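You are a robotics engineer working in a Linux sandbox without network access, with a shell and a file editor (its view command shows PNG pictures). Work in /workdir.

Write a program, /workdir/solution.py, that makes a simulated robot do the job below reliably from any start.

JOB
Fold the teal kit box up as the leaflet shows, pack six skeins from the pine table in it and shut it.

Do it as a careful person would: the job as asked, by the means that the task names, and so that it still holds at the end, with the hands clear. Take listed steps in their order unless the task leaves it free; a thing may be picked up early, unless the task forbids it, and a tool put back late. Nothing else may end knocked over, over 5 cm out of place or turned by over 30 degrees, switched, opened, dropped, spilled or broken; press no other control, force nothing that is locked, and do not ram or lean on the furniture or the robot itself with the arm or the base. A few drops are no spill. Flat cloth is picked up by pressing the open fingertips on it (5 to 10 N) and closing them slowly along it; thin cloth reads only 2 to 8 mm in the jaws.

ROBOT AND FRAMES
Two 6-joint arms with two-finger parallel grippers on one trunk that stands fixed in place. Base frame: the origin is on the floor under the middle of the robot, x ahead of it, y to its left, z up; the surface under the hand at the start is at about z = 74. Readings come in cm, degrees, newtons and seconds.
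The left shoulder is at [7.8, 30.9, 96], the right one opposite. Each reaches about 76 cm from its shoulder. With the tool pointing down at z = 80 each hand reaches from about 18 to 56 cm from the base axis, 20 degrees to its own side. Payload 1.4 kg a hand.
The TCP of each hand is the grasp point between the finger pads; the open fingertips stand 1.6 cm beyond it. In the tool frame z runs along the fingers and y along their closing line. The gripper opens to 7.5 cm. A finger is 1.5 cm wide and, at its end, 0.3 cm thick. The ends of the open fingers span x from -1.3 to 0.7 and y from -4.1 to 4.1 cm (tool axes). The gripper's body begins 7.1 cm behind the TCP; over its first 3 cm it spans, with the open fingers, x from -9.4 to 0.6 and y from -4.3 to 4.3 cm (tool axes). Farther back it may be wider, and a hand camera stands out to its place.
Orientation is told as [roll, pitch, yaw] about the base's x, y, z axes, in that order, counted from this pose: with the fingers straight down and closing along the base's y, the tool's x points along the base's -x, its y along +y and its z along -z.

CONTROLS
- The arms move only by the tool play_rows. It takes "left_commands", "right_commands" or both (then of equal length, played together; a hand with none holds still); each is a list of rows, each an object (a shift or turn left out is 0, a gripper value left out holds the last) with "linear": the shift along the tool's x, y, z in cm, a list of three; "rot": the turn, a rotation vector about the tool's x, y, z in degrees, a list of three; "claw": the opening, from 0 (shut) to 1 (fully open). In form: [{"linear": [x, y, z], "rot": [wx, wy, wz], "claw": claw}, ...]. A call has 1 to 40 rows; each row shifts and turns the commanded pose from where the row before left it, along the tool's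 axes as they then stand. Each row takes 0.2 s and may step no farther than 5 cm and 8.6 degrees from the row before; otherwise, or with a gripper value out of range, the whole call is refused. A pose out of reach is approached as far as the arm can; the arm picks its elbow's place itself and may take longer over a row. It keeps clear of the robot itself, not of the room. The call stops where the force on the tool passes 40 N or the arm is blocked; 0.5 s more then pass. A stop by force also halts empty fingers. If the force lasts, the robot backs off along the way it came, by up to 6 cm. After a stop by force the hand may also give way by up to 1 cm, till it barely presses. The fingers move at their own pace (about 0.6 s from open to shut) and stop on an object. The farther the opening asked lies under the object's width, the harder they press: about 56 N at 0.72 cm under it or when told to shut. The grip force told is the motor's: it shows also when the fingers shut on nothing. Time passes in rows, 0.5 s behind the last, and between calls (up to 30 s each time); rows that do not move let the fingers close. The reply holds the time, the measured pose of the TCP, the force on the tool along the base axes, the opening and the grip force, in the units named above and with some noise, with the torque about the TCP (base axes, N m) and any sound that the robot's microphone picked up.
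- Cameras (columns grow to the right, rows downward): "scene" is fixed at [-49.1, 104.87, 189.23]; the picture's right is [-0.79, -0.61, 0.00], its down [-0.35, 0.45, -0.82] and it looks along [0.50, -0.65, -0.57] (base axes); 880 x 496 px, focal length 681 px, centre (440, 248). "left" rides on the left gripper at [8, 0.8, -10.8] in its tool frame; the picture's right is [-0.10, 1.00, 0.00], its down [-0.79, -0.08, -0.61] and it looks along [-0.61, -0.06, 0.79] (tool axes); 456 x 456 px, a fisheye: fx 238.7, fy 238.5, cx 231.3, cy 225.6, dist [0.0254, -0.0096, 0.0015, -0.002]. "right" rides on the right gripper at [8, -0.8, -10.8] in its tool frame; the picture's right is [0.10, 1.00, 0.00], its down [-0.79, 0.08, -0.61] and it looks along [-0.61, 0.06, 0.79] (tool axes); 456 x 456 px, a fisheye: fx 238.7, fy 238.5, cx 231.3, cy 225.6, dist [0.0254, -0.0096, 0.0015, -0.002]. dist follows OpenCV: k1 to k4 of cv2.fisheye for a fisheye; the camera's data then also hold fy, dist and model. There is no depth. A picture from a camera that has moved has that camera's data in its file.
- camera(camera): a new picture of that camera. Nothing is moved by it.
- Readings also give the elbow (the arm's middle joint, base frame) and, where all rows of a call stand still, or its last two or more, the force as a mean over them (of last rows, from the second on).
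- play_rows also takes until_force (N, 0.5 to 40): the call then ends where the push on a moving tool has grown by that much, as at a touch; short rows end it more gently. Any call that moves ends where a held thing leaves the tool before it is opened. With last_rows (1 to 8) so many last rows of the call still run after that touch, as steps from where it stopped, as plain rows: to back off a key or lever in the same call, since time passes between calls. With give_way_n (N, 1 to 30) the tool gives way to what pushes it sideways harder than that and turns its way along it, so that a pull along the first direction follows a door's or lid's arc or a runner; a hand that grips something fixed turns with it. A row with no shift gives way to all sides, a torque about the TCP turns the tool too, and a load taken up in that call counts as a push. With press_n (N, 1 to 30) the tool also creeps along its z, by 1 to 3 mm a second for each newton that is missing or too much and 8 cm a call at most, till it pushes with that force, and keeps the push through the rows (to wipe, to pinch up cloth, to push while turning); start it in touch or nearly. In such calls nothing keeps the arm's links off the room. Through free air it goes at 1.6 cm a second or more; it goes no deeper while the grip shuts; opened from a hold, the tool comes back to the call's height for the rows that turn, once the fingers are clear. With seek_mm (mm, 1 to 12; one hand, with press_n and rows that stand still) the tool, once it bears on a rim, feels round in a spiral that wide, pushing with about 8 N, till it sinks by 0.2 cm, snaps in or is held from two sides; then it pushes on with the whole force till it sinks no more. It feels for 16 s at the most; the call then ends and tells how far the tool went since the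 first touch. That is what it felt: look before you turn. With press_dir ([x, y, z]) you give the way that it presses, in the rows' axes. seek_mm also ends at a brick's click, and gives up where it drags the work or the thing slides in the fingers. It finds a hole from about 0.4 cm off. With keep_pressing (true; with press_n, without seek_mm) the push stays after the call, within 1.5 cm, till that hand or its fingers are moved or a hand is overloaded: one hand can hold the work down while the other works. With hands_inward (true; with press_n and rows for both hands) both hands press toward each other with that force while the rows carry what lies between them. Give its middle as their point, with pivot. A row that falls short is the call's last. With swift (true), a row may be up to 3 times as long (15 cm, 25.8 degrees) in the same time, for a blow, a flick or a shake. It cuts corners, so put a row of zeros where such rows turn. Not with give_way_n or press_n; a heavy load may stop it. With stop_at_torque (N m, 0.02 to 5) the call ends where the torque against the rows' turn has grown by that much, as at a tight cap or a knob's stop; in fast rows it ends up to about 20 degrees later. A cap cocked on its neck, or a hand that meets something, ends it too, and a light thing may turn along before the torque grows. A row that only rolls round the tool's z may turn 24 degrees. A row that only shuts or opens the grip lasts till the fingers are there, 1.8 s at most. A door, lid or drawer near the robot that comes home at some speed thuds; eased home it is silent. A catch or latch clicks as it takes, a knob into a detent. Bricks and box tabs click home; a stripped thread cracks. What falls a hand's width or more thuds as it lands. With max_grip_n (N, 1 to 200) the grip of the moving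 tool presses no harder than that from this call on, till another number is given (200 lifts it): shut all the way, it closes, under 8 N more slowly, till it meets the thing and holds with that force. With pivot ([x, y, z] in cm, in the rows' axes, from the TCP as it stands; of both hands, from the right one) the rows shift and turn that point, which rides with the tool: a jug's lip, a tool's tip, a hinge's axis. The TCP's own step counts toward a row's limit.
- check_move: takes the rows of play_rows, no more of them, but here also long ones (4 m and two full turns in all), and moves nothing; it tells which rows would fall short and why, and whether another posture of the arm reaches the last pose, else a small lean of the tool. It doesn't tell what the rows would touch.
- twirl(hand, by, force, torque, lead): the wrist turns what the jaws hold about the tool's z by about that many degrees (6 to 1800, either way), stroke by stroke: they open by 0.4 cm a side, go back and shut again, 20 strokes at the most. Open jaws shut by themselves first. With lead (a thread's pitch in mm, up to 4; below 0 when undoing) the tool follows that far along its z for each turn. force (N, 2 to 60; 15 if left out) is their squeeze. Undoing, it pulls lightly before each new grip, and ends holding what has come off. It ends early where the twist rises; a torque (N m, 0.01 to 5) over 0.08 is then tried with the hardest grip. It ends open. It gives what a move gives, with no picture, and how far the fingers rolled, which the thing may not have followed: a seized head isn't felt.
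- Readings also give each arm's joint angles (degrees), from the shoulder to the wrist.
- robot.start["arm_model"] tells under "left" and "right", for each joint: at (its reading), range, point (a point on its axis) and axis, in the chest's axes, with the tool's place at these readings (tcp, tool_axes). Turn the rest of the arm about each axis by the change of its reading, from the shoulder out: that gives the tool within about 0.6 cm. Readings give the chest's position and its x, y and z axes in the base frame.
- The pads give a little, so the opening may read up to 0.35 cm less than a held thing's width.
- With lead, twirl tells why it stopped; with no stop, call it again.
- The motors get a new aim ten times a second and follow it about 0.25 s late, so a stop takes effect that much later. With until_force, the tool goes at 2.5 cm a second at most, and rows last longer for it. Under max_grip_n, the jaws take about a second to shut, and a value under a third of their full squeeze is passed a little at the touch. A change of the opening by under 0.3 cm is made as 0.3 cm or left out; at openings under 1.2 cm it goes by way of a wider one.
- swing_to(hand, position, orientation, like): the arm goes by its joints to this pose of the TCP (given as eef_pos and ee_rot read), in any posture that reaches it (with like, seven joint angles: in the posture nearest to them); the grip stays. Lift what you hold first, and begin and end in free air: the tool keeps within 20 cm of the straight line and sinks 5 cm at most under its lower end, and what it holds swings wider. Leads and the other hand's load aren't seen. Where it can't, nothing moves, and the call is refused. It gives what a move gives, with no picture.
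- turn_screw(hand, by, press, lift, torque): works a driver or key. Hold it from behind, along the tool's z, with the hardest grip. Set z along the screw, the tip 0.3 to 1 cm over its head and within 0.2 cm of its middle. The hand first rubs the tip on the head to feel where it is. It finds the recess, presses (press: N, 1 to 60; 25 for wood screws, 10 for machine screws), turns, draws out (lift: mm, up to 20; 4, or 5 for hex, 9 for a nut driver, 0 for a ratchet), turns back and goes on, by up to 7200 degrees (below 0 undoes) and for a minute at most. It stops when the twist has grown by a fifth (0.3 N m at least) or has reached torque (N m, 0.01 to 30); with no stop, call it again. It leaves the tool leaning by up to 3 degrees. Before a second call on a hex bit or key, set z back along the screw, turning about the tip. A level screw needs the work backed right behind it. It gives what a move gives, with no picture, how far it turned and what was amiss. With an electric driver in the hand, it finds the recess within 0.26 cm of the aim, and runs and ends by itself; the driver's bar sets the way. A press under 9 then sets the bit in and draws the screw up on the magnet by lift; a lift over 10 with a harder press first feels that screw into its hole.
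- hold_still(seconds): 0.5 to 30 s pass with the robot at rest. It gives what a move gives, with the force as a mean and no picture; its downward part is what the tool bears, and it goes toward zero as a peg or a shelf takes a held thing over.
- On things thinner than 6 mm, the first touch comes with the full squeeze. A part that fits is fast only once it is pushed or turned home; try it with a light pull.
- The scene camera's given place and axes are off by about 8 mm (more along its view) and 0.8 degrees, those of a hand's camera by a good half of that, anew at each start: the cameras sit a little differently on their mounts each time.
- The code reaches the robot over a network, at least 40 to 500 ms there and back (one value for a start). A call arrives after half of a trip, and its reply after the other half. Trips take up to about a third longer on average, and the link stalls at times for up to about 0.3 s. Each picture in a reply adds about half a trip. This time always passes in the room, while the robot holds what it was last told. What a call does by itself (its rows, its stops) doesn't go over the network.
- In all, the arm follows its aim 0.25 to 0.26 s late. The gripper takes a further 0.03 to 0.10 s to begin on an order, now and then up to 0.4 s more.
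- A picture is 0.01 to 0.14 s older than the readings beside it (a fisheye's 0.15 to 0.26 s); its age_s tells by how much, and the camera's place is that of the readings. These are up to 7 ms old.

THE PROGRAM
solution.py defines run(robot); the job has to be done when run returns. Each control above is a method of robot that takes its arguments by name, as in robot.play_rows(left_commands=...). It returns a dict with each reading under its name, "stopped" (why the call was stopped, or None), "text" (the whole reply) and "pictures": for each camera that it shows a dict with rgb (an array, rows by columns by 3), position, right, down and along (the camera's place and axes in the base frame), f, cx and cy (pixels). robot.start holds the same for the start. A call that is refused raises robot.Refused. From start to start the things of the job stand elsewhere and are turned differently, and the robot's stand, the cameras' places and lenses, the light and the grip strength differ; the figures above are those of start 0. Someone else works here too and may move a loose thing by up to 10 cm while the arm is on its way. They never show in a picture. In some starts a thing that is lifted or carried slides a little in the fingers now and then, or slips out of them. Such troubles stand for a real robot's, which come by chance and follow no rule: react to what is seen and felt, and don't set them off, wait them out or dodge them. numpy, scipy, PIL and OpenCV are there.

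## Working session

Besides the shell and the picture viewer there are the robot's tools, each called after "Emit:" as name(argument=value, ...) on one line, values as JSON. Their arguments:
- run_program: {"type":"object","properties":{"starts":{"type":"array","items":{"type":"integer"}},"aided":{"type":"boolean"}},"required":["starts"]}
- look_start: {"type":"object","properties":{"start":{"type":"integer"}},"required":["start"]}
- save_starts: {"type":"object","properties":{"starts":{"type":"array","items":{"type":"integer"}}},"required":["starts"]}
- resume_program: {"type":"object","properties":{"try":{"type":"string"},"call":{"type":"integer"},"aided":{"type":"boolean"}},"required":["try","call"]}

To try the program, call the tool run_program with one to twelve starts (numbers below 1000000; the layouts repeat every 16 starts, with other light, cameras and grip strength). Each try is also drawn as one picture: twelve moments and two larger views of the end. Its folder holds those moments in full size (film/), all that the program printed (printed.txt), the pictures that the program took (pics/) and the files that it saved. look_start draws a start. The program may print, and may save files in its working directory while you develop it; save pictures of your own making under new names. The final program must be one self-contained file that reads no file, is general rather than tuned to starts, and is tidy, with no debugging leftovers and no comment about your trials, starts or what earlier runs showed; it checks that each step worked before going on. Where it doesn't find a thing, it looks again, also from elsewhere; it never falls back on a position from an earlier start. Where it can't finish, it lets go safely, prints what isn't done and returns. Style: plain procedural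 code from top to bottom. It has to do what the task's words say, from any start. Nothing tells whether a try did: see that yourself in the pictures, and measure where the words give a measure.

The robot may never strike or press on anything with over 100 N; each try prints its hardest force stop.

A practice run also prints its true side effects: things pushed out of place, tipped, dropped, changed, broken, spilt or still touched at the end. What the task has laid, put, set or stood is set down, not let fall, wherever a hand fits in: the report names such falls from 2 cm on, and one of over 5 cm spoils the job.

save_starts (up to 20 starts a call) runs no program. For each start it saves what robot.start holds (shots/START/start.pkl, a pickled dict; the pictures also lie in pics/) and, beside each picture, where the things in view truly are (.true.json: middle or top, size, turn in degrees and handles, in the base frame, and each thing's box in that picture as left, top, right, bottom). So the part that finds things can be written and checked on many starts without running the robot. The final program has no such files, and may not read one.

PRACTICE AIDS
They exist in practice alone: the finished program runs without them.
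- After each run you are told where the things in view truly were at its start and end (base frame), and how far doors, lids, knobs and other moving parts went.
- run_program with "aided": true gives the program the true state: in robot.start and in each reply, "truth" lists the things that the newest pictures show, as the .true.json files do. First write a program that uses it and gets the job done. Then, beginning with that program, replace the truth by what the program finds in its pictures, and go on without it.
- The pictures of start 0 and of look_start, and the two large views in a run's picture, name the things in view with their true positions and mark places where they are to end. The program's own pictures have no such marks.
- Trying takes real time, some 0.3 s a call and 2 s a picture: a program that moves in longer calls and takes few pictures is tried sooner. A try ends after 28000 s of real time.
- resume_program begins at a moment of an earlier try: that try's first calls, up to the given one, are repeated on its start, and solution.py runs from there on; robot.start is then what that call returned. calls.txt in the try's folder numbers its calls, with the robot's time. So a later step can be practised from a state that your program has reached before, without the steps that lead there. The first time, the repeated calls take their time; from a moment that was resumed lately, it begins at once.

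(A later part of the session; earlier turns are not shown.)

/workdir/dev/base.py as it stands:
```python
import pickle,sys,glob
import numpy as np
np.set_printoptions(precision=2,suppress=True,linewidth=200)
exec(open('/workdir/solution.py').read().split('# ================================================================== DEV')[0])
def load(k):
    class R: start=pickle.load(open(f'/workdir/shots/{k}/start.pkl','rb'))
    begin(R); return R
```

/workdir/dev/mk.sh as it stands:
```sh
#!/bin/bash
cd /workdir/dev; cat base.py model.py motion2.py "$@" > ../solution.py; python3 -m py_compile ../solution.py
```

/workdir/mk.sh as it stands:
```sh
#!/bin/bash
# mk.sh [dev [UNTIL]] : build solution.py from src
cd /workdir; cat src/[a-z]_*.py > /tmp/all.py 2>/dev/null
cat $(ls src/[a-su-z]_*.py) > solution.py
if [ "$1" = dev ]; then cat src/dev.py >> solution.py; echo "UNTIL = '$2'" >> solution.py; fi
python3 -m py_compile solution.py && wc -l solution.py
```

```bash
cd /workdir && cat src/j_pack.py src/k_shut.py src/z_run.py src/dev.py; cat dev/L.sh exp.sh
```

```text
# ------------------------------------------------------------------ packing

SLOTS = np.array([(x, y, CARD) for x in (2.8, -2.3) for y in (5.7, -5.7, 0)])


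def free_spot(slot, others):
    """The best spot near a slot for a skein and the fingers beside it, and how far it is clear of the other skeins."""
    spots = np.array([slot + (x, y, 0) for x in np.linspace(-.8, .8, 9) for y in np.linspace(-1, 1, 11) if abs(slot[1] + y) < 5.8])
    clear = np.full(len(spots), .3)
    for p in others:
        for side, least in ((0, 2 * SKEIN_RADIUS), (2.6, 2.6), (-2.6, 2.6)):
            clear = np.minimum(clear, np.linalg.norm((spots + side * Y - p)[:, :2], axis=1) - least)
    best = np.argmax(clear - .2 * np.linalg.norm(spots - slot, axis=1))
    return spots[best], clear[best]


def next_move(inside):
    """Which skein in the box has to be laid anew, or None if one is to be fetched, and the spot where it goes; None if all lie well."""
    slots = linear_sum_assignment(np.linalg.norm(np.reshape(inside, (-1, 1, 3)) - SLOTS, axis=2) ** 2)[1]
    if any(p[2] > 1.2 for p in inside):
        k = np.argmax([p[2] for p in inside])
    elif len(inside) >= 6:
        return None
    else:
        spot, clear = free_spot(SLOTS[min(set(range(6)) - set(slots))], inside)
        if clear > -.15:
            return None, spot
        k = np.argmax([np.linalg.norm(p - SLOTS[slot]) * (np.linalg.norm(p - spot) < 6) for p, slot in zip(inside, slots)])
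    return k, free_spot(SLOTS[slots[k]], inside[:k] + inside[k + 1:])[0]


def lay_in(s, spot, lean):
    """Carry the held skein over the side wall and set it down on the box's floor, leaning as nearly as may be as it was taken."""
    def at(x, y, height):
        return waypoint(s, stance(0, lean), [x + .35, y, CARD + 1.3 + height])

    x, y = spot[0], s * spot[1]
    lean = np.clip(lean, 12 if x > 0 else 0, min(22, 2.5 * (S.box[0, 3] + x - 27)))
    if fingertip(s)[1] > 15.5:
        go(s, at(x, 15.5, 5.3), carrying=True)
    else:
        rise(s, 6.9)
    go(s, at(x, y, 5.3), carrying=True)
    go(s, at(x, y, 3), speed=8, carrying=True)
    settle(s)
    go(s, at(x, y, -.1), speed=5, carrying=True)
    release_skein(s, opening(s) + 1)


def pack():
    S.place, s = place_at(34.5), 1
    for _ in range(16):
        try:
            pull_box(S.place)
            inside = packed_skeins(s)
            plan = next_move(inside)
            if plan is None:
                return
            k, spot = plan
            if k is None:
                S.skeins = find_skeins(6 - len(inside))
                if not S.skeins:
                    raise GiveUp(f'only {len(inside)} skeins were found')
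                place = max(S.skeins, key=lambda p: p[0] + 40 * ((p[1] - S.box[1, 3]) * spot[1] > 0))
                s = 1 if place[1] > S.box[1, 3] else -1
                lean = take_skein(s, place)
            else:
                s = 1 if inside[k][1] > 0 else -1
                lean = grasp_skein(s, apply(S.box, inside[k]), apply(S.box, np.delete(inside, k, 0)))
            lay_in(s, spot, lean)
            rise(s, 14)
        except Mishap:
            back_off()
    raise GiveUp('six skeins could not be laid in the box')


# ------------------------------------------------------------------ shutting the lid

def back_at(slope):
    """The back wall's angle when the lid is pushed to this slope: a lid that has never been bent first stands the wall up."""
    return min(89, slope - 5 if S.angles.get('lid', 0) < 20 else slope / 2 - 1)


def at_corner(s, slope, flap, behind, radius, onward=0., down=1., gap=None, tilt=None):
    """The waypoint with one fingertip on the lid, `behind` the flap's crease, and the other on the flap, `radius` beyond it.

    slope is the lid's angle from where it lay flat; the fingers press with `onward` toward its own crease and `down` on its face.
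    """
    frames = panel_frames({'back': back_at(slope), 'lid': slope - back_at(slope), 'flap': flap})
    far, near = apply(frames[INDEX['lid']], [24.4 - behind, 1.5, -.15]), apply(frames[INDEX['flap']], [24.4 + radius, 1.5, -.05])
    tilt = np.degrees(np.arctan2(far[2] - near[2], far[0] - near[0])) if tilt is None else tilt
    push = frames[INDEX['lid'], :3, :3] @ [-onward, 0, down]
    return waypoint(s, rot(-Y * tilt) @ stance(-90, 25), far, np.linalg.norm(far - near) if gap is None else gap, 1, push)


def behind_box(s, slope, off=0., onward=0., y=-1.2, z=3.2):
    """The waypoint with shut fingertips on the back wall, or this far off it."""
    return waypoint(s, stance(-115, 54, 51), [7.35 + 3.2 / np.tan(np.radians(back_at(slope))) + off, y, z], 0, 0, -onward * X)


def close_lid(s):
    """One hand bends the flap in while it lowers the lid. The other holds the box, first by its front and then from behind."""
    def over_lid(x, z, lean, down=0.):
        return waypoint(s, rot(-Y * lean) @ stance(-90, 25), [x, 1.5, z], OPEN, 1, -down * Z)

    pull_box(S.place)
    hold_front(-s)
    x, _, z = apply(panel_frames(S.angles)[INDEX['lid']], [24.4, 0, 0]) + 1.4 * X
    now, flap = S.angles['back'] + S.angles.get('lid', 0), S.angles['flap'] + 3
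    if now < 70:
        travel(s, over_lid(x - 3, z + 9, 15))
        go(s, over_lid(x, z + 5, 15), over_lid(x + .3, z - 1.8, 10))
        go(s, *[at_corner(s, slope, flap, behind, 2.4, 0, 1, OPEN, tilt)
                for slope, behind, tilt in ((now + 6, 2.2, 8), (70, 1.8, 0), (90, 1.4, -10))], speed=10)
    else:
        travel(s, over_lid(x, z + 6, -12))
        go(s, over_lid(x, z - 1, -15), speed=8)
    go(s, at_corner(s, 115, flap, .9, 2.4, 0, 1, OPEN, -22), speed=10)
    go(s, at_corner(s, 115, flap, .9, 2.4, 0, 1, 3.1, -22), speed=5)
    go(s, *([at_corner(s, 115, 85, 2, 2.4, 3), at_corner(s, 115, 96, 2.8, 2.4, 4.3)] if now < 70 else [at_corner(s, 118, 75, 1.6, 2.4, 1.5)]), speed=4)

    go(-s, at_front_wall(-s, 0, 0), at_front_wall(-s, 0, 2), at_front_wall(-s, 0, 2), at_front_wall(-s, 2.5, 2), speed=8)
    go(-s, waypoint(-s, stance(-90, 45), [-4, 15, 8], 2), behind_box(-s, 118, 2, 0, 13, 7), behind_box(-s, 118, 1.6, 0, -.5), speed=12)
    go(-s, behind_box(-s, 118, 0, 1), speed=4)
    for slope, *corner in ((130, 102, 3.2, 3, 4, 1.5), (145, 108, 4, 3.3, 6, 2), (152, 108, 4.3, 3.3, 7, 2.5), (158, 108, 4.5, 3.3, 7, 3),
                           (165, 108, 4.5, 3.3, 7, 4), (168, 100, 4.5, 3.1, 5, 5)):
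        move({s: [at_corner(s, slope, *corner)], -s: [behind_box(-s, slope, 0, corner[3] - 1.5)]}, speed=5)
    move({s: [at_corner(s, 171, 85, 4.5, 2, 1, 7)], -s: [behind_box(-s, 171, 0, 1)]}, speed=4)
    move({s: [at_corner(s, 176, 90, 4.5, 1, 0, 6, OPEN, 0)], -s: [behind_box(-s, 180)]}, speed=5)
    go(s, over_lid(-1.4, 5, 0, 4), speed=4)
    wait(7)
    go(s, over_lid(-1.4, 5, 0), over_lid(-1.4, 6, 0), speed=3)
    go(-s, behind_box(-s, 180, 2, 0, -.5), behind_box(-s, 180, 2, 0, 12, 8))
    home(-s)
    let_go(s, 19)


def shut():
    def check():
        wait(10)
        inspect(1, ['back', 'lid'], [dict(back=88, lid=91, flap=88), dict(back=51, lid=50, flap=58), {}])
        home(1)
        return S.angles['back'] > 78 and S.angles['back'] + S.angles['lid'] > 172

    work('the lid is not shut', lambda: close_lid(1), check, 4)
# ------------------------------------------------------------------ the job

def begin(robot):
    S.robot, S.reply, S.clicks = robot, robot.start, 0
    S.arm = {s: arm_model(robot.start, s) for s in HAND}
    S.straight = {s: chain(s, np.array([0, 0, 90, 0, 90, 0])) for s in HAND}
    S.hand = {s: SimpleNamespace(offset=np.zeros(6), shift=np.zeros(3), mount=np.eye(4), way=np.zeros(6), goal=SimpleNamespace(gap=OPEN))
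              for s in HAND}
    S.lens = {s: inv(read_pose(robot.start, s)) @ make_view(robot.start['pictures'][HAND[s]]).pose for s in HAND}
    S.box, S.angles = MIDDLE, {}
    for s in HAND:
        start_afresh(s)


def get_ready():
    for s in HAND:
        home(s)
    calibrate()
    S.place = working_place()
    make_room(S.place)


def fold_sides():
    s = first_side()
    fold_side(s)
    shift_box(s, S.place)
    fold_side(-s)


def fold_front_ears():
    for s in HAND:
        fold_ear(s, 'front ear', bend_front_ear)


STEPS = [(get_ready, 'making room'), (fold_sides, 'the sides'), (fold_front_ears, 'the front ears'),
         (start_front, 'the front wall'), (lock_front, 'the inner wall'), (fold_back_ears, 'the back ears'),
         (start_back, 'the back wall'), (fold_left_wing, 'the left wing'), (fold_right_wing, 'the right wing'), (fold_flap, 'the flap'),
         (pack, 'packing'), (shut, 'shutting the lid')]


def run(robot):
    begin(robot)
    for k, (step, _) in enumerate(STEPS):
        try:
            step()
        except (GiveUp, Mishap, robot.Refused) as reason:
            print(f'Stopped: {reason}. Not done: ' + ', '.join(name for _, name in STEPS[k:]) + '.')
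            back_off()
            return


# ================================================================== DEV ONLY
import pickle, sys, glob, traceback
DEV = SimpleNamespace(calls=0, shots=[], ang={}, box=None, skeins=[], quiet=0, seen={}, n=0, track=[])
NAMES = {'front wall': 'front', 'wall top': 'rim', 'inner wall': 'inner', 'back wall': 'back', 'lid': 'lid', 'lid flap': 'flap'}
for _s in HAND:
    NAMES.update({HAND[_s] + ' side': ('side', _s), HAND[_s] + ' front ear': ('front ear', _s), HAND[_s] + ' back ear': ('back ear', _s), HAND[_s] + ' lid wing': ('wing', _s)})
def short(n): return n if isinstance(n, str) else {'side': 's', 'front ear': 'fe', 'back ear': 'be', 'wing': 'w'}[n[0]] + 'RL'[n[1] > 0]
def fmt(v, d=1): return ','.join(f'{x:.{d}f}' for x in np.ravel(v))
def log(*a):
    with open('log.txt', 'a') as f: print(*a, file=f)
def truth(r):
    DEV.seen = {}
    for t in r.get('truth', []):
        if t['name'] == 'teal kit box': DEV.box = t['centre'] + [t['yaw'] + 90, t['tilt']]
        elif t['name'][13:] in NAMES: DEV.seen[NAMES[t['name'][13:]]] = t['now']
    sk = [t['centre'] + [t['tilt']] for t in r.get('truth', []) if t['name'] == 'skein']
    DEV.skeins = sk
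    for t in r.get('truth', []):
        for n, d in (('lid', 11.1), ('lid flap', 19.4)):
            if t['name'] == 'teal kit box ' + n and 'back' not in DEV.seen and DEV.box and DEV.box[4] < 3:
                p = apply(inv(on_table(DEV.box[0], DEV.box[1], DEV.box[3])), t['centre'])
                c = apply(panel_frames({**DEV.ang, **DEV.seen, 'back': 0})[INDEX[NAMES[n]]], [6.9 + d, 0, .125])
                DEV.seen['back'] = np.degrees(np.angle(complex(p[0] - 6.9, p[2] - .125) / complex(c[0] - 6.9, c[2] - .125)))
    DEV.changed = {n: a for n, a in DEV.seen.items() if abs(a - DEV.ang.get(n, 0)) > .7}
    DEV.ang.update(DEV.changed)
def felt(s):
    h = S.hand[s]; q = joints_for(s, read_pose(S.reply, s)); give = joints_for(s, h.sent) - q - SAG
    T, pts, axs = chain(s, q); J = np.cross(axs, apply(T @ TIP, Y * h.goal.side) - pts) / 100
    return S.box[:3, :3].T @ np.linalg.lstsq(np.degrees(J / STIFF[:, None]) / DRAG[:, None], give / DRAG - np.clip(h.way, -1, 1) * .7, rcond=None)[0] * [1, s, 1]
def where():
    st = [f for f in traceback.extract_stack()[:-1] if f.name not in ('call', 'play', 'move', 'go', 'w_call', 'w_play', 'picture', 'w_picture', '<lambda>', 'w_look', 'where', '<listcomp>', '<dictcomp>')]
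    return '<'.join(f'{f.name}:{f.lineno}' if i < 1 or st[-1].name in ('travel', 'rise', 'wait', 'grip', 'settle') else f.name for i, f in enumerate(st[::-1][:2]))
def state(hands):
    out = []
    for s in hands:
        h = S.hand[s]; e = S.box[:3, :3].T @ (true_pose(s) @ TIP - h.goal.pose)[:3, 3] * [1, s, 1]
        out.append(f'{"RL"[s > 0]} {fmt(fingertip(s), 2)} e{fmt(e)} F{fmt(felt(s), 0)} o{opening(s):.1f}')
    return ' '.join(out)
def tstate():
    b = DEV.box and fmt(DEV.box)
    out = ('' if b == getattr(DEV, 'lastbox', 0) else f'box {b} ') + ' '.join(f'{short(n)}={a:.0f}' for n, a in DEV.changed.items())
    DEV.lastbox = b
    return out
_call = call
def w_call(control, **a):
    r = _call(control, **a); DEV.calls += 1; truth(r)
    extra = [l for l in r['text'].split('\n') if l and not l.startswith(('time', 'left_', 'right_', 'chest', 'left joints', 'right joints', 'stops so'))]
    if control == 'swing_to': pass
    elif control != 'camera':
        hands = [s for s in HAND if HAND[s] + '_commands' in a] or [s for s in HAND if S.hand[s].goal.pose[2, 3] < 89] or HAND
        log(DEV.calls, where(), state(hands), '|', tstate())
        for s in hands: h = S.hand[s]; DEV.track.append(dict(s=s, at=where(), want=h.joints.copy(), got=true_joints(s), read=joints_for(s, read_pose(r, s)), sent=joints_for(s, h.sent), way=h.way.copy(), push=h.goal.push, stop=r['stopped']))
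    elif DEV.changed: log(DEV.calls, 'camera |', tstate())
    if extra: log('   TEXT', extra)
    return r
call = w_call
def photo(s):
    r = S.robot.camera(camera=HAND[s]); DEV.calls += 1; truth(r); DEV.pic = r['pictures'][HAND[s]]
    if DEV.changed: log(DEV.calls, 'camera |', tstate())
    return DEV.pic
_picture = picture
def w_picture(s):
    view, camera = _picture(s)
    DEV.shots.append(dict(s=s, call=DEV.calls, at=where(), pic=DEV.pic, camera=camera, box=S.box, angles=dict(S.angles), tbox=DEV.box, ang={**DEV.ang, **DEV.seen}, skeins=DEV.skeins))
    return view, camera
picture = w_picture
_look = look
def w_look(s, free=(), *a):
    ok = _look(s, free, *a); DEV.shots[-1].update(after=S.box, angles_after=dict(S.angles), free=free)
    log(f'   LOOK#{len(DEV.shots) - 1}', 'RL'[s > 0], where(), ok, fmt([*S.box[:2, 3], heading_of(S.box)]), 'true', DEV.box and fmt(DEV.box),
        *[f'{short(n)}={S.angles.get(n, 0):.1f}({DEV.seen.get(n, DEV.ang.get(n, 0)):.1f}{"" if n in DEV.seen else "?"})' for n in free], f'fit {DEV.fit.matched}/{DEV.fit.share:.2f}/{DEV.fit.astray:.2f}/{DEV.fit.spread[:2].max():.2f}')
    return ok
look = w_look
_fit_card = fit_card
def fit_card(*a, **k):
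    DEV.fit = _fit_card(*a, **k); return DEV.fit
_back_off = back_off
def back_off():
    log('   BACKOFF', repr(sys.exc_info()[1])); _back_off()
_find_skeins = find_skeins
def find_skeins(n):
    f = _find_skeins(n); log('   SKEINS', *[fmt(p[:2]) for p in f]); return f
_packed = packed_skeins
def packed_skeins(s):
    f = _packed(s); log('   INSIDE', *[fmt(p) for p in f], 'true', *[fmt(np.r_[apply(inv(on_table(DEV.box[0], DEV.box[1], DEV.box[3])), p[:3]) - Z * 1.35, p[3]]) for p in DEV.skeins if DEV.box and in_box(apply(inv(S.box), p[:3]))]); return f
_best = best_grasp
def best_grasp(s, place, others):
    g = _best(s, place, others); log('   GRASP', fmt(place), fmt(g)); return g
_fit_hands = fit_hands
def fit_hands(sights, touches):
    before = [fmt((frame(p=S.hand[s].shift) @ chain(s, q + S.hand[s].offset)[0] @ TIP)[2, 3] - TABLE, 2) for s in HAND for q in touches[s]]
    w = _fit_hands(sights, touches); log('   CAL', [len(v) for v in sights.values()], before, f'{w:.2f}', fmt([*S.box[:2, 3], heading_of(S.box)]), *[fmt(np.r_[h.offset, h.shift]) for h in S.hand.values()]); return w
_joints_at = joints_at
def joints_at(s, pose):
    q = _joints_at(s, pose); D = inv(frame(p=S.hand[s].shift) @ chain(s, q)[0] @ TIP) @ pose
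    if sys._getframe(1).f_code.co_name == 'command_for' and (np.linalg.norm(D[:3, 3]) > .2 or np.linalg.norm(rotvec(D[:3, :3])) > 3) and DEV.n != DEV.calls:
        DEV.n = DEV.calls; log('   LIMIT', 'RL'[s > 0], fmt(q - S.hand[s].offset, 0), fmt([np.linalg.norm(D[:3, 3]), np.linalg.norm(rotvec(D[:3, :3]))]))
    return q
def plain(v):
    return v
def mark(tag):
    log('MARK', tag, 'call', DEV.calls, 'time', S.reply['time'], '|', ' '.join(f'{short(n)}={a:.0f}' for n, a in DEV.ang.items() if abs(a) > .7))
    pickle.dump((tag, {k: v for k, v in vars(S).items() if k != 'robot'} | {'reply': {k: v for k, v in S.reply.items() if k != 'pictures'}},
                 {k: v for k, v in vars(DEV).items() if k not in ('shots', 'fit', 'pic', 'track')}), open(f'state_{tag}.pkl', 'wb'))
def run(robot):
    steps = [f for f, _ in STEPS]; names = [f.__name__ for f in steps]; first = 0
    if robot.start['time'] > 0:
        r = robot.start
        for f in sorted(glob.glob('/workdir/runs/*/state_*.pkl'))[::-1]:
            try: d = pickle.load(open(f, 'rb'))
            except Exception: continue
            if isinstance(d, tuple) and abs(d[1]['reply']['time'] - r['time']) < 1.5 and all(np.allclose(d[1]['reply'][h + '_eef_pos'], r[h + '_eef_pos'], atol=.05) for h in HAND.values()):
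                vars(S).update(d[1]); vars(DEV).update(d[2]); S.robot = robot; log('resumed', f); first = names.index(d[0].replace('failed_', '')) + ('failed' not in d[0])
                if 'failed' in d[0]:
                    S.angles.update(DEV.ang); S.box = on_table(DEV.box[0], DEV.box[1], DEV.box[3])
                    for s in HAND: rise(s, 22); home(s)
                break
        else: return log('NO STATE')
    else:
        begin(robot); truth(robot.start)
    try:
        for f in steps[first:names.index(UNTIL) + 1 if UNTIL else None]:
            f(); mark(f.__name__)
        log('FINISHED')
    except (GiveUp, Mishap, robot.Refused) as e:
        log('GAVE UP', repr(e)); print('GAVE UP', repr(e)); mark('failed_' + f.__name__)
    finally:
        pickle.dump(DEV.shots, open('shots.pkl', 'wb')); pickle.dump(DEV.track, open('track.pkl', 'wb'))
#!/bin/bash
# L.sh RUNDIR [from-regex] : compact log (drops travel/home lines without changes)
cat /workdir/runs/$1*/log.txt | sed -n "/${2:-.}/,\$p" | grep -vE '^[0-9]+ (travel|rise|wait)[^|]*\| *$' | sed -E 's/ e-?[0-9.]+,-?[0-9.]+,-?[0-9.]+//g; s/<(work|check|fold|slide|with_front_held)//' | cut -c1-${3:-170}
#!/bin/bash
# exp.sh FILE : dev build with FILE appended (its run() overrides)
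cd /workdir; ./mk.sh dev >/dev/null; cat $1 >> solution.py; python3 -m py_compile solution.py && wc -l solution.py
```

```bash
cd /workdir && ./mk.sh dev && nproc
```

```text
1771 solution.py
2
```

Emit:
run_program(starts=[1,2,3,4,5,6], aided=true)

```text
start 1: the program ran to its end; ended at 1311 s after 778 calls; force stops 0; side effects: none; picture: runs/072_start1/film.png
truly, at the start (base frame, cm): teal kit box middle [37.3, -3.4, 74.1], turned -81.0 degrees; skein middle [36.5, 20.0, 75.3], turned -168.0 degrees; teal kit box inside top [37.4, -3.4, 74.3], turned -81.0 degrees; skein middle [45.1, 20.4, 75.3], turned -124.0 degrees; skein middle [57.9, 20.7, 75.3], turned -76.0 degrees; skein middle [52.0, -22.5, 75.3], turned 23.0 degrees; skein middle [36.9, -27.2, 75.3], turned -85.0 degrees; skein middle [44.2, -25.5, 75.3], turned -23.0 degrees; leaf pair middle [32.5, 47.2, 79.5], turned 0.0 degrees; leaf pair middle [32.5, 42.0, 79.5], turned 0.0 degrees; leaf pair middle [32.5, 52.4, 79.5], turned 0.0 degrees; leaf pair middle [32.5, 36.8, 79.5], turned 0.0 degrees; leaf stand middle [32.5, 47.2, 75.5], turned -90.0 degrees; leaf pair middle [32.5, 57.6, 79.5], turned 0.0 degrees; long flipper middle [29.2, -63.0, 74.9], turned -94.0 degrees; short flipper middle [38.6, -62.7, 75.0], turned -87.0 degrees
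truly, at the end (base frame, cm): leaf pair middle [32.5, 36.8, 79.5], turned 0.0 degrees; leaf pair middle [32.5, 42.0, 79.5], turned 0.0 degrees; teal kit box left lid wing middle [32.6, 9.7, 77.3], turned to 92.3 degrees (shut 90.0, open 0.0); teal kit box left side middle [32.3, 10.3, 76.5], turned to 89.4 degrees (shut 90.0, open 0.0); teal kit box right lid wing middle [32.0, -8.5, 77.3], turned to 93.1 degrees (shut 90.0, open 0.0); teal kit box right side middle [31.6, -9.1, 76.5], turned to 88.9 degrees (shut 90.0, open 0.0); leaf pair middle [32.5, 47.2, 79.5], turned 0.0 degrees; leaf stand middle [32.5, 47.2, 75.5], turned -90.0 degrees; teal kit box lid middle [32.6, 0.6, 79.1], turned to 90.7 degrees (shut 90.0, open 0.0); leaf pair middle [32.5, 52.4, 79.5], turned 0.0 degrees; teal kit box wall top middle [25.3, 0.9, 78.9], turned to 80.1 degrees (shut 90.0, open 0.0); teal kit box lid flap middle [26.1, 0.8, 77.4], turned to 88.5 degrees (shut 90.0, open 0.0); teal kit box inner wall middle [25.7, 0.8, 76.7], turned to 99.0 degrees (shut 90.0, open 0.0); teal kit box front wall middle [25.0, 0.9, 76.5], turned to 89.5 degrees (shut 90.0, open 0.0); teal kit box back wall middle [38.9, 0.4, 76.5], turned to 87.2 degrees (shut 90.0, open 0.0); leaf pair middle [32.5, 57.6, 79.5], turned 0.0 degrees
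truly, parts that move: teal kit box left side turns from 90 (shut) to 0 (open) degrees: 0 at the start, 0 to 160.5 on the way, 89.4 at the end; teal kit box left front ear turns from 90 (shut) to 0 (open) degrees: -0 at the start, -77.6 to 150.8 on the way, 89.6 at the end; teal kit box left back ear turns from 90 (shut) to 0 (open) degrees: 0 at the start, -77.5 to 152.3 on the way, 89.4 at the end; teal kit box right front ear turns from 90 (shut) to 0 (open) degrees: -0 at the start, -78 to 150.6 on the way, 89.6 at the end; teal kit box right side turns from 90 (shut) to 0 (open) degrees: 0 at the start, 0 to 160.6 on the way, 88.9 at the end; teal kit box back wall turns from 90 (shut) to 0 (open) degrees: -0 at the start, -0.9 to 87.3 on the way, 87.2 at the end; teal kit box front wall turns from 90 (shut) to 0 (open) degrees: -0 at the start, -0 to 90.6 on the way, 89.5 at the end; teal kit box left lid wing turns from 90 (shut) to 0 (open) degrees: 0 at the start, -2 to 159.1 on the way, 92.3 at the end

start 2: the program ran to its end; ended at 1449 s after 842 calls; force stops 0; side effects: none; picture: runs/072_start2/film.png
truly, at the start (base frame, cm): teal kit box middle [32.5, -4.9, 74.1], turned -97.0 degrees; skein middle [47.7, -28.4, 75.3], turned -8.0 degrees; teal kit box inside top [32.6, -4.9, 74.3], turned -97.0 degrees; skein middle [41.2, 15.8, 75.3], turned -141.0 degrees; skein middle [27.2, -29.0, 75.3], turned -44.0 degrees; skein middle [32.3, 14.8, 75.3], turned -171.0 degrees; skein middle [62.3, 9.3, 75.3], turned -82.0 degrees; skein middle [36.8, -28.5, 75.3], turned -7.0 degrees; teal kit box left side middle [34.0, 7.1, 74.1], turned to 0.0 degrees (shut 90.0, open 0.0); teal kit box left front ear middle [24.6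, 8.2, 74.1], turned to -0.0 degrees (shut 90.0, open 0.0); teal kit box right back ear middle [40.1, -17.9, 74.1], turned to 0.0 degrees (shut 90.0, open 0.0); teal kit box left back ear middle [43.1, 5.9, 74.1], turned to 0.0 degrees (shut 90.0, open 0.0); teal kit box right side middle [30.9, -16.8, 74.1], turned to 0.0 degrees (shut 90.0, open 0.0); teal kit box front wall middle [23.2, -3.7, 74.1], turned to -0.0 degrees (shut 90.0, open 0.0); teal kit box right lid wing middle [49.2, -18.1, 74.1], turned to 0.0 degrees (shut 90.0, open 0.0); teal kit box wall top middle [20.6, -3.4, 74.1], turned to -0.0 degrees (shut 90.0, open 0.0)
truly, at the end (base frame, cm): teal kit box inside top [31.8, 1.0, 74.3], turned -89.0 degrees; leaf pair middle [27.5, 31.8, 79.5], turned 0.0 degrees; leaf pair middle [27.5, 37.0, 79.5], turned 0.0 degrees; leaf pair middle [27.5, 42.2, 79.5], turned 0.0 degrees; teal kit box left lid wing middle [31.9, 10.2, 77.0], turned to 90.2 degrees (shut 90.0, open 0.0); teal kit box left side middle [31.5, 10.6, 76.5], turned to 90.2 degrees (shut 90.0, open 0.0); leaf stand middle [27.5, 42.2, 75.5], turned -90.0 degrees; teal kit box right side middle [31.8, -8.7, 76.5], turned to 89.3 degrees (shut 90.0, open 0.0); teal kit box right lid wing middle [32.2, -8.1, 77.0], turned to 93.7 degrees (shut 90.0, open 0.0); leaf pair middle [27.5, 47.4, 79.5], turned 0.0 degrees; teal kit box lid middle [32.3, 1.0, 78.8], turned to 93.4 degrees (shut 90.0, open 0.0); teal kit box wall top middle [25.0, 0.9, 78.9], turned to 80.5 degrees (shut 90.0, open 0.0); leaf pair middle [27.5, 52.6, 79.5], turned 0.0 degrees; teal kit box lid flap middle [25.9, 0.9, 76.8], turned to 86.2 degrees (shut 90.0, open 0.0); teal kit box inner wall middle [25.4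, 0.9, 76.7], turned to 98.5 degrees (shut 90.0, open 0.0); teal kit box back wall middle [38.6, 1.1, 76.5], turned to 87.4 degrees (shut 90.0, open 0.0)
truly, parts that move: teal kit box left side turns from 90 (shut) to 0 (open) degrees: 0 at the start, 0 to 160.4 on the way, 90.2 at the end; teal kit box left front ear turns from 90 (shut) to 0 (open) degrees: -0 at the start, -77.3 to 150.6 on the way, 89.6 at the end; teal kit box right back ear turns from 90 (shut) to 0 (open) degrees: 0 at the start, -76 to 150.9 on the way, 89.4 at the end; teal kit box left back ear turns from 90 (shut) to 0 (open) degrees: 0 at the start, -77.3 to 151.2 on the way, 89.4 at the end; teal kit box right side turns from 90 (shut) to 0 (open) degrees: 0 at the start, 0 to 160 on the way, 89.3 at the end; teal kit box front wall turns from 90 (shut) to 0 (open) degrees: -0 at the start, -0 to 90.6 on the way, 89.5 at the end; teal kit box right lid wing turns from 90 (shut) to 0 (open) degrees: 0 at the start, -1.1 to 161.9 on the way, 93.7 at the end; teal kit box wall top turns from 90 (shut) to 0 (open) degrees: -0 at the start, -0.4 to 98.2 on the way, 80.5 at the end

start 3: the program ran to its end; ended at 1382 s after 830 calls; force stops 0; side effects: none; picture: runs/072_start3/film.png
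truly, at the start (base frame, cm): teal kit box middle [39.6, -1.9, 74.1], turned -110.0 degrees; skein middle [29.2, -20.4, 75.3], turned -94.0 degrees; teal kit box inside top [39.7, -1.9, 74.3], turned -110.0 degrees; skein middle [50.9, -26.3, 75.3], turned 29.0 degrees; skein middle [28.3, 20.6, 75.3], turned -148.0 degrees; skein middle [40.6, -24.9, 75.3], turned -34.0 degrees; skein middle [48.2, 21.3, 75.3], turned -133.0 degrees; skein middle [69.5, 10.7, 75.3], turned -111.0 degrees; leaf pair middle [32.5, 52.4, 79.5], turned 0.0 degrees; leaf pair middle [32.5, 47.2, 79.5], turned 0.0 degrees; leaf pair middle [32.5, 57.6, 79.5], turned 0.0 degrees; leaf pair middle [32.5, 42.0, 79.5], turned 0.0 degrees; leaf stand middle [32.5, 47.2, 75.5], turned -90.0 degrees; teal kit box right side middle [35.5, -13.2, 74.1], turned to 0.0 degrees (shut 90.0, open 0.0); leaf pair middle [32.5, 36.8, 79.5], turned 0.0 degrees; teal kit box right back ear middle [44.2, -16.3, 74.1], turned to 0.0 degrees (shut 90.0, open 0.0)
truly, at the end (base frame, cm): teal kit box inside top [31.6, 1.1, 74.3], turned -92.0 degrees; leaf pair middle [32.5, 36.8, 79.5], turned 0.0 degrees; leaf pair middle [32.5, 42.0, 79.5], turned 0.0 degrees; teal kit box left lid wing middle [32.2, 10.1, 77.1], turned to 93.0 degrees (shut 90.0, open 0.0); teal kit box left side middle [31.8, 10.7, 76.5], turned to 89.9 degrees (shut 90.0, open 0.0); teal kit box right lid wing middle [31.6, -8.0, 77.2], turned to 94.0 degrees (shut 90.0, open 0.0); teal kit box right side middle [31.1, -8.6, 76.5], turned to 90.2 degrees (shut 90.0, open 0.0); leaf pair middle [32.5, 47.2, 79.5], turned 0.0 degrees; leaf stand middle [32.5, 47.2, 75.5], turned -90.0 degrees; teal kit box lid middle [32.2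, 1.0, 78.9], turned to 92.2 degrees (shut 90.0, open 0.0); leaf pair middle [32.5, 52.4, 79.5], turned 0.0 degrees; teal kit box wall top middle [24.8, 1.3, 78.9], turned to 80.4 degrees (shut 90.0, open 0.0); teal kit box lid flap middle [25.7, 1.3, 77.1], turned to 87.3 degrees (shut 90.0, open 0.0); teal kit box inner wall middle [25.2, 1.3, 76.7], turned to 98.7 degrees (shut 90.0, open 0.0); teal kit box front wall middle [24.5, 1.3, 76.5], turned to 89.5 degrees (shut 90.0, open 0.0); teal kit box back wall middle [38.5, 0.8, 76.5], turned to 87.3 degrees (shut 90.0, open 0.0)
truly, parts that move: teal kit box right side turns from 90 (shut) to 0 (open) degrees: 0 at the start, 0 to 160.1 on the way, 90.2 at the end; teal kit box right back ear turns from 90 (shut) to 0 (open) degrees: 0 at the start, -76.3 to 150.5 on the way, 89.4 at the end; teal kit box right front ear turns from 90 (shut) to 0 (open) degrees: -0 at the start, -76.3 to 151 on the way, 89.6 at the end; teal kit box left front ear turns from 90 (shut) to 0 (open) degrees: -0 at the start, -78.4 to 150.8 on the way, 89.6 at the end; teal kit box back wall turns from 90 (shut) to 0 (open) degrees: -0 at the start, -1 to 90.5 on the way, 87.3 at the end; teal kit box left side turns from 90 (shut) to 0 (open) degrees: 0 at the start, 0 to 160.7 on the way, 89.9 at the end; teal kit box front wall turns from 90 (shut) to 0 (open) degrees: -0 at the start, -0 to 90.6 on the way, 89.5 at the end; teal kit box wall top turns from 90 (shut) to 0 (open) degrees: -0 at the start, -0.5 to 98.1 on the way, 80.4 at the end

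start 4: the program ran to its end; ended at 1677 s after 852 calls; force stops 0; side effects: none; picture: runs/072_start4/film.png
truly, at the start (base frame, cm): teal kit box middle [41.4, -5.2, 74.1], turned -118.0 degrees; skein middle [61.7, 10.8, 75.3], turned -101.0 degrees; teal kit box inside top [41.6, -5.3, 74.3], turned -118.0 degrees; skein middle [39.4, -27.3, 75.3], turned -83.0 degrees; skein middle [64.7, 3.4, 75.3], turned -172.0 degrees; skein middle [47.4, -33.9, 75.3], turned -48.0 degrees; skein middle [56.2, -31.9, 75.3], turned 17.0 degrees; skein middle [45.4, 17.5, 75.3], turned 161.0 degrees; long flipper middle [34.2, -68.0, 74.9], turned -94.0 degrees; short flipper middle [43.6, -67.7, 75.0], turned -87.0 degrees; teal kit box inner wall middle [28.5, 1.6, 74.1], turned to -0.0 degrees (shut 90.0, open 0.0); teal kit box wall top middle [30.9, 0.4, 74.1], turned to -0.0 degrees (shut 90.0, open 0.0); teal kit box front wall middle [33.2, -0.9, 74.1], turned to -0.0 degrees (shut 90.0, open 0.0); teal kit box left front ear middle [38.7, 9.8, 74.1], turned to -0.0 degrees (shut 90.0, open 0.0); short flipper middle [31.6, -78.7, 75.0], turned -87.0 degrees; turtle tail middle [52.5, -65.8, 74.8], turned -90.0 degrees
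truly, at the end (base frame, cm): teal kit box inside top [32.1, 1.1, 74.3], turned -91.0 degrees; leaf pair middle [37.5, 31.8, 79.5], turned 0.0 degrees; leaf pair middle [37.5, 37.0, 79.5], turned 0.0 degrees; leaf pair middle [37.5, 42.2, 79.5], turned 0.0 degrees; teal kit box left side middle [32.1, 10.7, 76.5], turned to 89.4 degrees (shut 90.0, open 0.0); teal kit box left lid wing middle [32.6, 10.1, 76.9], turned to 94.6 degrees (shut 90.0, open 0.0); leaf stand middle [37.5, 42.2, 75.5], turned -90.0 degrees; teal kit box right side middle [31.7, -8.6, 76.5], turned to 89.4 degrees (shut 90.0, open 0.0); teal kit box right lid wing middle [32.1, -8.1, 76.9], turned to 91.3 degrees (shut 90.0, open 0.0); leaf pair middle [37.5, 47.4, 79.5], turned 0.0 degrees; teal kit box lid middle [32.6, 1.0, 78.7], turned to 93.9 degrees (shut 90.0, open 0.0); teal kit box wall top middle [25.3, 1.2, 78.9], turned to 80.1 degrees (shut 90.0, open 0.0); leaf pair middle [37.5, 52.6, 79.5], turned 0.0 degrees; teal kit box lid flap middle [26.1, 1.2, 76.6], turned to 85.7 degrees (shut 90.0, open 0.0); teal kit box inner wall middle [25.7, 1.2, 76.7], turned to 98.9 degrees (shut 90.0, open 0.0); teal kit box front wall middle [25.0, 1.2, 76.5], turned to 89.5 degrees (shut 90.0, open 0.0)
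truly, parts that move: teal kit box inner wall turns from 90 (shut) to 0 (open) degrees: -0 at the start, -0 to 110.8 on the way, 98.9 at the end; teal kit box wall top turns from 90 (shut) to 0 (open) degrees: -0 at the start, -0.1 to 98.4 on the way, 80.1 at the end; teal kit box front wall turns from 90 (shut) to 0 (open) degrees: -0 at the start, -0 to 90.6 on the way, 89.5 at the end; teal kit box left front ear turns from 90 (shut) to 0 (open) degrees: -0 at the start, -70.7 to 150.7 on the way, 89.6 at the end; teal kit box right side turns from 90 (shut) to 0 (open) degrees: 0 at the start, 0 to 159.4 on the way, 89.4 at the end; teal kit box right back ear turns from 90 (shut) to 0 (open) degrees: 0 at the start, -74 to 150.9 on the way, 89.4 at the end; teal kit box right front ear turns from 90 (shut) to 0 (open) degrees: -0 at the start, -74.1 to 151.7 on the way, 89.6 at the end; teal kit box left side turns from 90 (shut) to 0 (open) degrees: 0 at the start, 0 to 158.5 on the way, 89.4 at the end

start 5: the program ran to its end; ended at 1673 s after 949 calls; force stops 2, the hardest at 56 N; side effects: none; picture: runs/072_start5/film.png
truly, at the start (base frame, cm): teal kit box middle [47.1, -2.3, 74.1], turned -88.0 degrees; skein middle [30.9, 13.0, 75.3], turned 147.0 degrees; teal kit box inside top [47.2, -2.3, 74.3], turned -88.0 degrees; skein middle [44.4, 17.7, 75.3], turned -140.0 degrees; skein middle [52.2, -22.7, 75.3], turned 16.0 degrees; skein middle [38.3, -24.4, 75.3], turned -21.0 degrees; skein middle [28.9, -29.2, 75.3], turned -46.0 degrees; skein middle [53.7, 18.0, 75.3], turned -116.0 degrees; leaf pair middle [32.5, 42.2, 79.5], turned 0.0 degrees; leaf pair middle [32.5, 47.4, 79.5], turned 0.0 degrees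; leaf pair middle [32.5, 37.0, 79.5], turned 0.0 degrees; leaf pair middle [32.5, 52.6, 79.5], turned 0.0 degrees; leaf stand middle [32.5, 42.2, 75.5], turned -90.0 degrees; teal kit box right front ear middle [38.0, -14.6, 74.1], turned to -0.0 degrees (shut 90.0, open 0.0); leaf pair middle [32.5, 31.8, 79.5], turned 0.0 degrees; teal kit box right side middle [47.5, -14.3, 74.1], turned to 0.0 degrees (shut 90.0, open 0.0)
truly, at the end (base frame, cm): teal kit box inside top [37.1, -34.3, 74.3], turned -110.0 degrees; leaf pair middle [32.5, 31.8, 79.5], turned 0.0 degrees; leaf pair middle [32.5, 37.0, 79.5], turned 0.0 degrees; leaf pair middle [32.5, 42.2, 79.5], turned 0.0 degrees; leaf stand middle [32.5, 42.2, 75.5], turned -90.0 degrees; leaf pair middle [32.5, 47.4, 79.5], turned 0.0 degrees; teal kit box left side middle [40.2, -25.1, 76.5], turned to 89.7 degrees (shut 90.0, open 0.0); teal kit box left lid wing middle [40.6, -25.7, 76.8], turned to 88.4 degrees (shut 90.0, open 0.0); leaf pair middle [32.5, 52.6, 79.5], turned 0.0 degrees; teal kit box wall top middle [30.7, -31.9, 78.9], turned to 82.7 degrees (shut 90.0, open 0.0); teal kit box front wall middle [30.4, -31.8, 76.5], turned to 89.4 degrees (shut 90.0, open 0.0); teal kit box inner wall middle [31.1, -32.1, 76.6], turned to 96.4 degrees (shut 90.0, open 0.0); white planter middle [44.5, 54.5, 76.7], turned -90.0 degrees; teal kit box lid middle [37.6, -34.4, 78.6], turned to 94.9 degrees (shut 90.0, open 0.0); teal kit box back wall middle [43.5, -36.6, 76.5], turned to 87.5 degrees (shut 90.0, open 0.0); teal kit box right lid wing middle [34.2, -42.9, 76.8], turned to 92.5 degrees (shut 90.0, open 0.0)
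truly, parts that move: teal kit box right front ear turns from 90 (shut) to 0 (open) degrees: -0 at the start, -75.8 to 151.3 on the way, 89.6 at the end; teal kit box right side turns from 90 (shut) to 0 (open) degrees: 0 at the start, 0 to 159.9 on the way, 89.7 at the end; teal kit box wall top turns from 90 (shut) to 0 (open) degrees: -0 at the start, -0.2 to 98.3 on the way, 82.7 at the end; teal kit box front wall turns from 90 (shut) to 0 (open) degrees: -0 at the start, -0 to 90.7 on the way, 89.4 at the end; teal kit box left front ear turns from 90 (shut) to 0 (open) degrees: -0 at the start, -75.9 to 150.7 on the way, 89.6 at the end; teal kit box left side turns from 90 (shut) to 0 (open) degrees: 0 at the start, 0 to 160 on the way, 89.7 at the end; teal kit box inner wall turns from 90 (shut) to 0 (open) degrees: 0 at the start, 0 to 111.8 on the way, 96.4 at the end; teal kit box left back ear turns from 90 (shut) to 0 (open) degrees: 0 at the start, -75.8 to 151.2 on the way, 89.4 at the end
GAVE UP GiveUp('the box could not be made out')

start 6: the program ran to its end; ended at 1470 s after 851 calls; force stops 1, the hardest at 40 N; side effects: none; picture: runs/072_start6/film.png
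truly, at the start (base frame, cm): teal kit box middle [32.4, -3.8, 74.1], turned -96.0 degrees; skein middle [61.5, 10.8, 75.3], turned -134.0 degrees; teal kit box inside top [32.6, -3.8, 74.3], turned -96.0 degrees; skein middle [39.5, -28.5, 75.3], turned -20.0 degrees; skein middle [29.8, 15.1, 75.3], turned 171.0 degrees; skein middle [31.6, -27.8, 75.3], turned -54.0 degrees; skein middle [42.7, 17.7, 75.3], turned -147.0 degrees; skein middle [47.1, -33.2, 75.3], turned 12.0 degrees; teal kit box left front ear middle [24.2, 9.1, 74.1], turned to -0.0 degrees (shut 90.0, open 0.0); teal kit box front wall middle [23.2, -2.8, 74.1], turned to -0.0 degrees (shut 90.0, open 0.0); teal kit box left side middle [33.7, 8.2, 74.1], turned to 0.0 degrees (shut 90.0, open 0.0); teal kit box wall top middle [20.5, -2.5, 74.1], turned to -0.0 degrees (shut 90.0, open 0.0); teal kit box inner wall middle [17.9, -2.3, 74.1], turned to -0.0 degrees (shut 90.0, open 0.0); teal kit box right side middle [31.1, -15.7, 74.1], turned to 0.0 degrees (shut 90.0, open 0.0); teal kit box right back ear middle [40.3, -16.7, 74.1], turned to 0.0 degrees (shut 90.0, open 0.0); teal kit box left back ear middle [42.8, 7.2, 74.1], turned to 0.0 degrees (shut 90.0, open 0.0)
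truly, at the end (base frame, cm): teal kit box inside top [31.5, 1.4, 74.3], turned -90.0 degrees; leaf pair middle [27.5, 31.8, 79.5], turned 0.0 degrees; leaf pair middle [27.5, 37.0, 79.5], turned 0.0 degrees; leaf pair middle [27.5, 42.2, 79.5], turned 0.0 degrees; teal kit box left side middle [31.4, 11.1, 76.5], turned to 89.7 degrees (shut 90.0, open 0.0); teal kit box left lid wing middle [31.8, 10.5, 76.8], turned to 94.0 degrees (shut 90.0, open 0.0); leaf stand middle [27.5, 42.2, 75.5], turned -90.0 degrees; teal kit box right side middle [31.4, -8.2, 76.5], turned to 90.8 degrees (shut 90.0, open 0.0); leaf pair middle [27.5, 47.4, 79.5], turned 0.0 degrees; teal kit box lid middle [32.1, 1.4, 78.6], turned to 95.1 degrees (shut 90.0, open 0.0); teal kit box wall top middle [24.8, 1.4, 78.9], turned to 79.3 degrees (shut 90.0, open 0.0); leaf pair middle [27.5, 52.6, 79.5], turned 0.0 degrees; teal kit box inner wall middle [25.1, 1.4, 76.7], turned to 99.6 degrees (shut 90.0, open 0.0); teal kit box back wall middle [38.4, 1.4, 76.5], turned to 87.5 degrees (shut 90.0, open 0.0); teal kit box lid flap middle [25.6, 1.4, 76.4], turned to 84.6 degrees (shut 90.0, open 0.0); teal kit box front wall middle [24.4, 1.4, 76.5], turned to 89.5 degrees (shut 90.0, open 0.0)
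truly, parts that move: teal kit box left front ear turns from 90 (shut) to 0 (open) degrees: -0 at the start, -77 to 150.5 on the way, 89.6 at the end; teal kit box front wall turns from 90 (shut) to 0 (open) degrees: -0 at the start, -0 to 90.6 on the way, 89.5 at the end; teal kit box left side turns from 90 (shut) to 0 (open) degrees: 0 at the start, 0 to 160.3 on the way, 89.7 at the end; teal kit box wall top turns from 90 (shut) to 0 (open) degrees: -0 at the start, -0.4 to 98.3 on the way, 79.3 at the end; teal kit box inner wall turns from 90 (shut) to 0 (open) degrees: -0 at the start, -0 to 112.2 on the way, 99.6 at the end; teal kit box right side turns from 90 (shut) to 0 (open) degrees: 0 at the start, 0 to 159.7 on the way, 90.8 at the end; teal kit box right back ear turns from 90 (shut) to 0 (open) degrees: 0 at the start, -75.2 to 151.5 on the way, 89.5 at the end; teal kit box left back ear turns from 90 (shut) to 0 (open) degrees: 0 at the start, -77 to 151.6 on the way, 89.4 at the end
```

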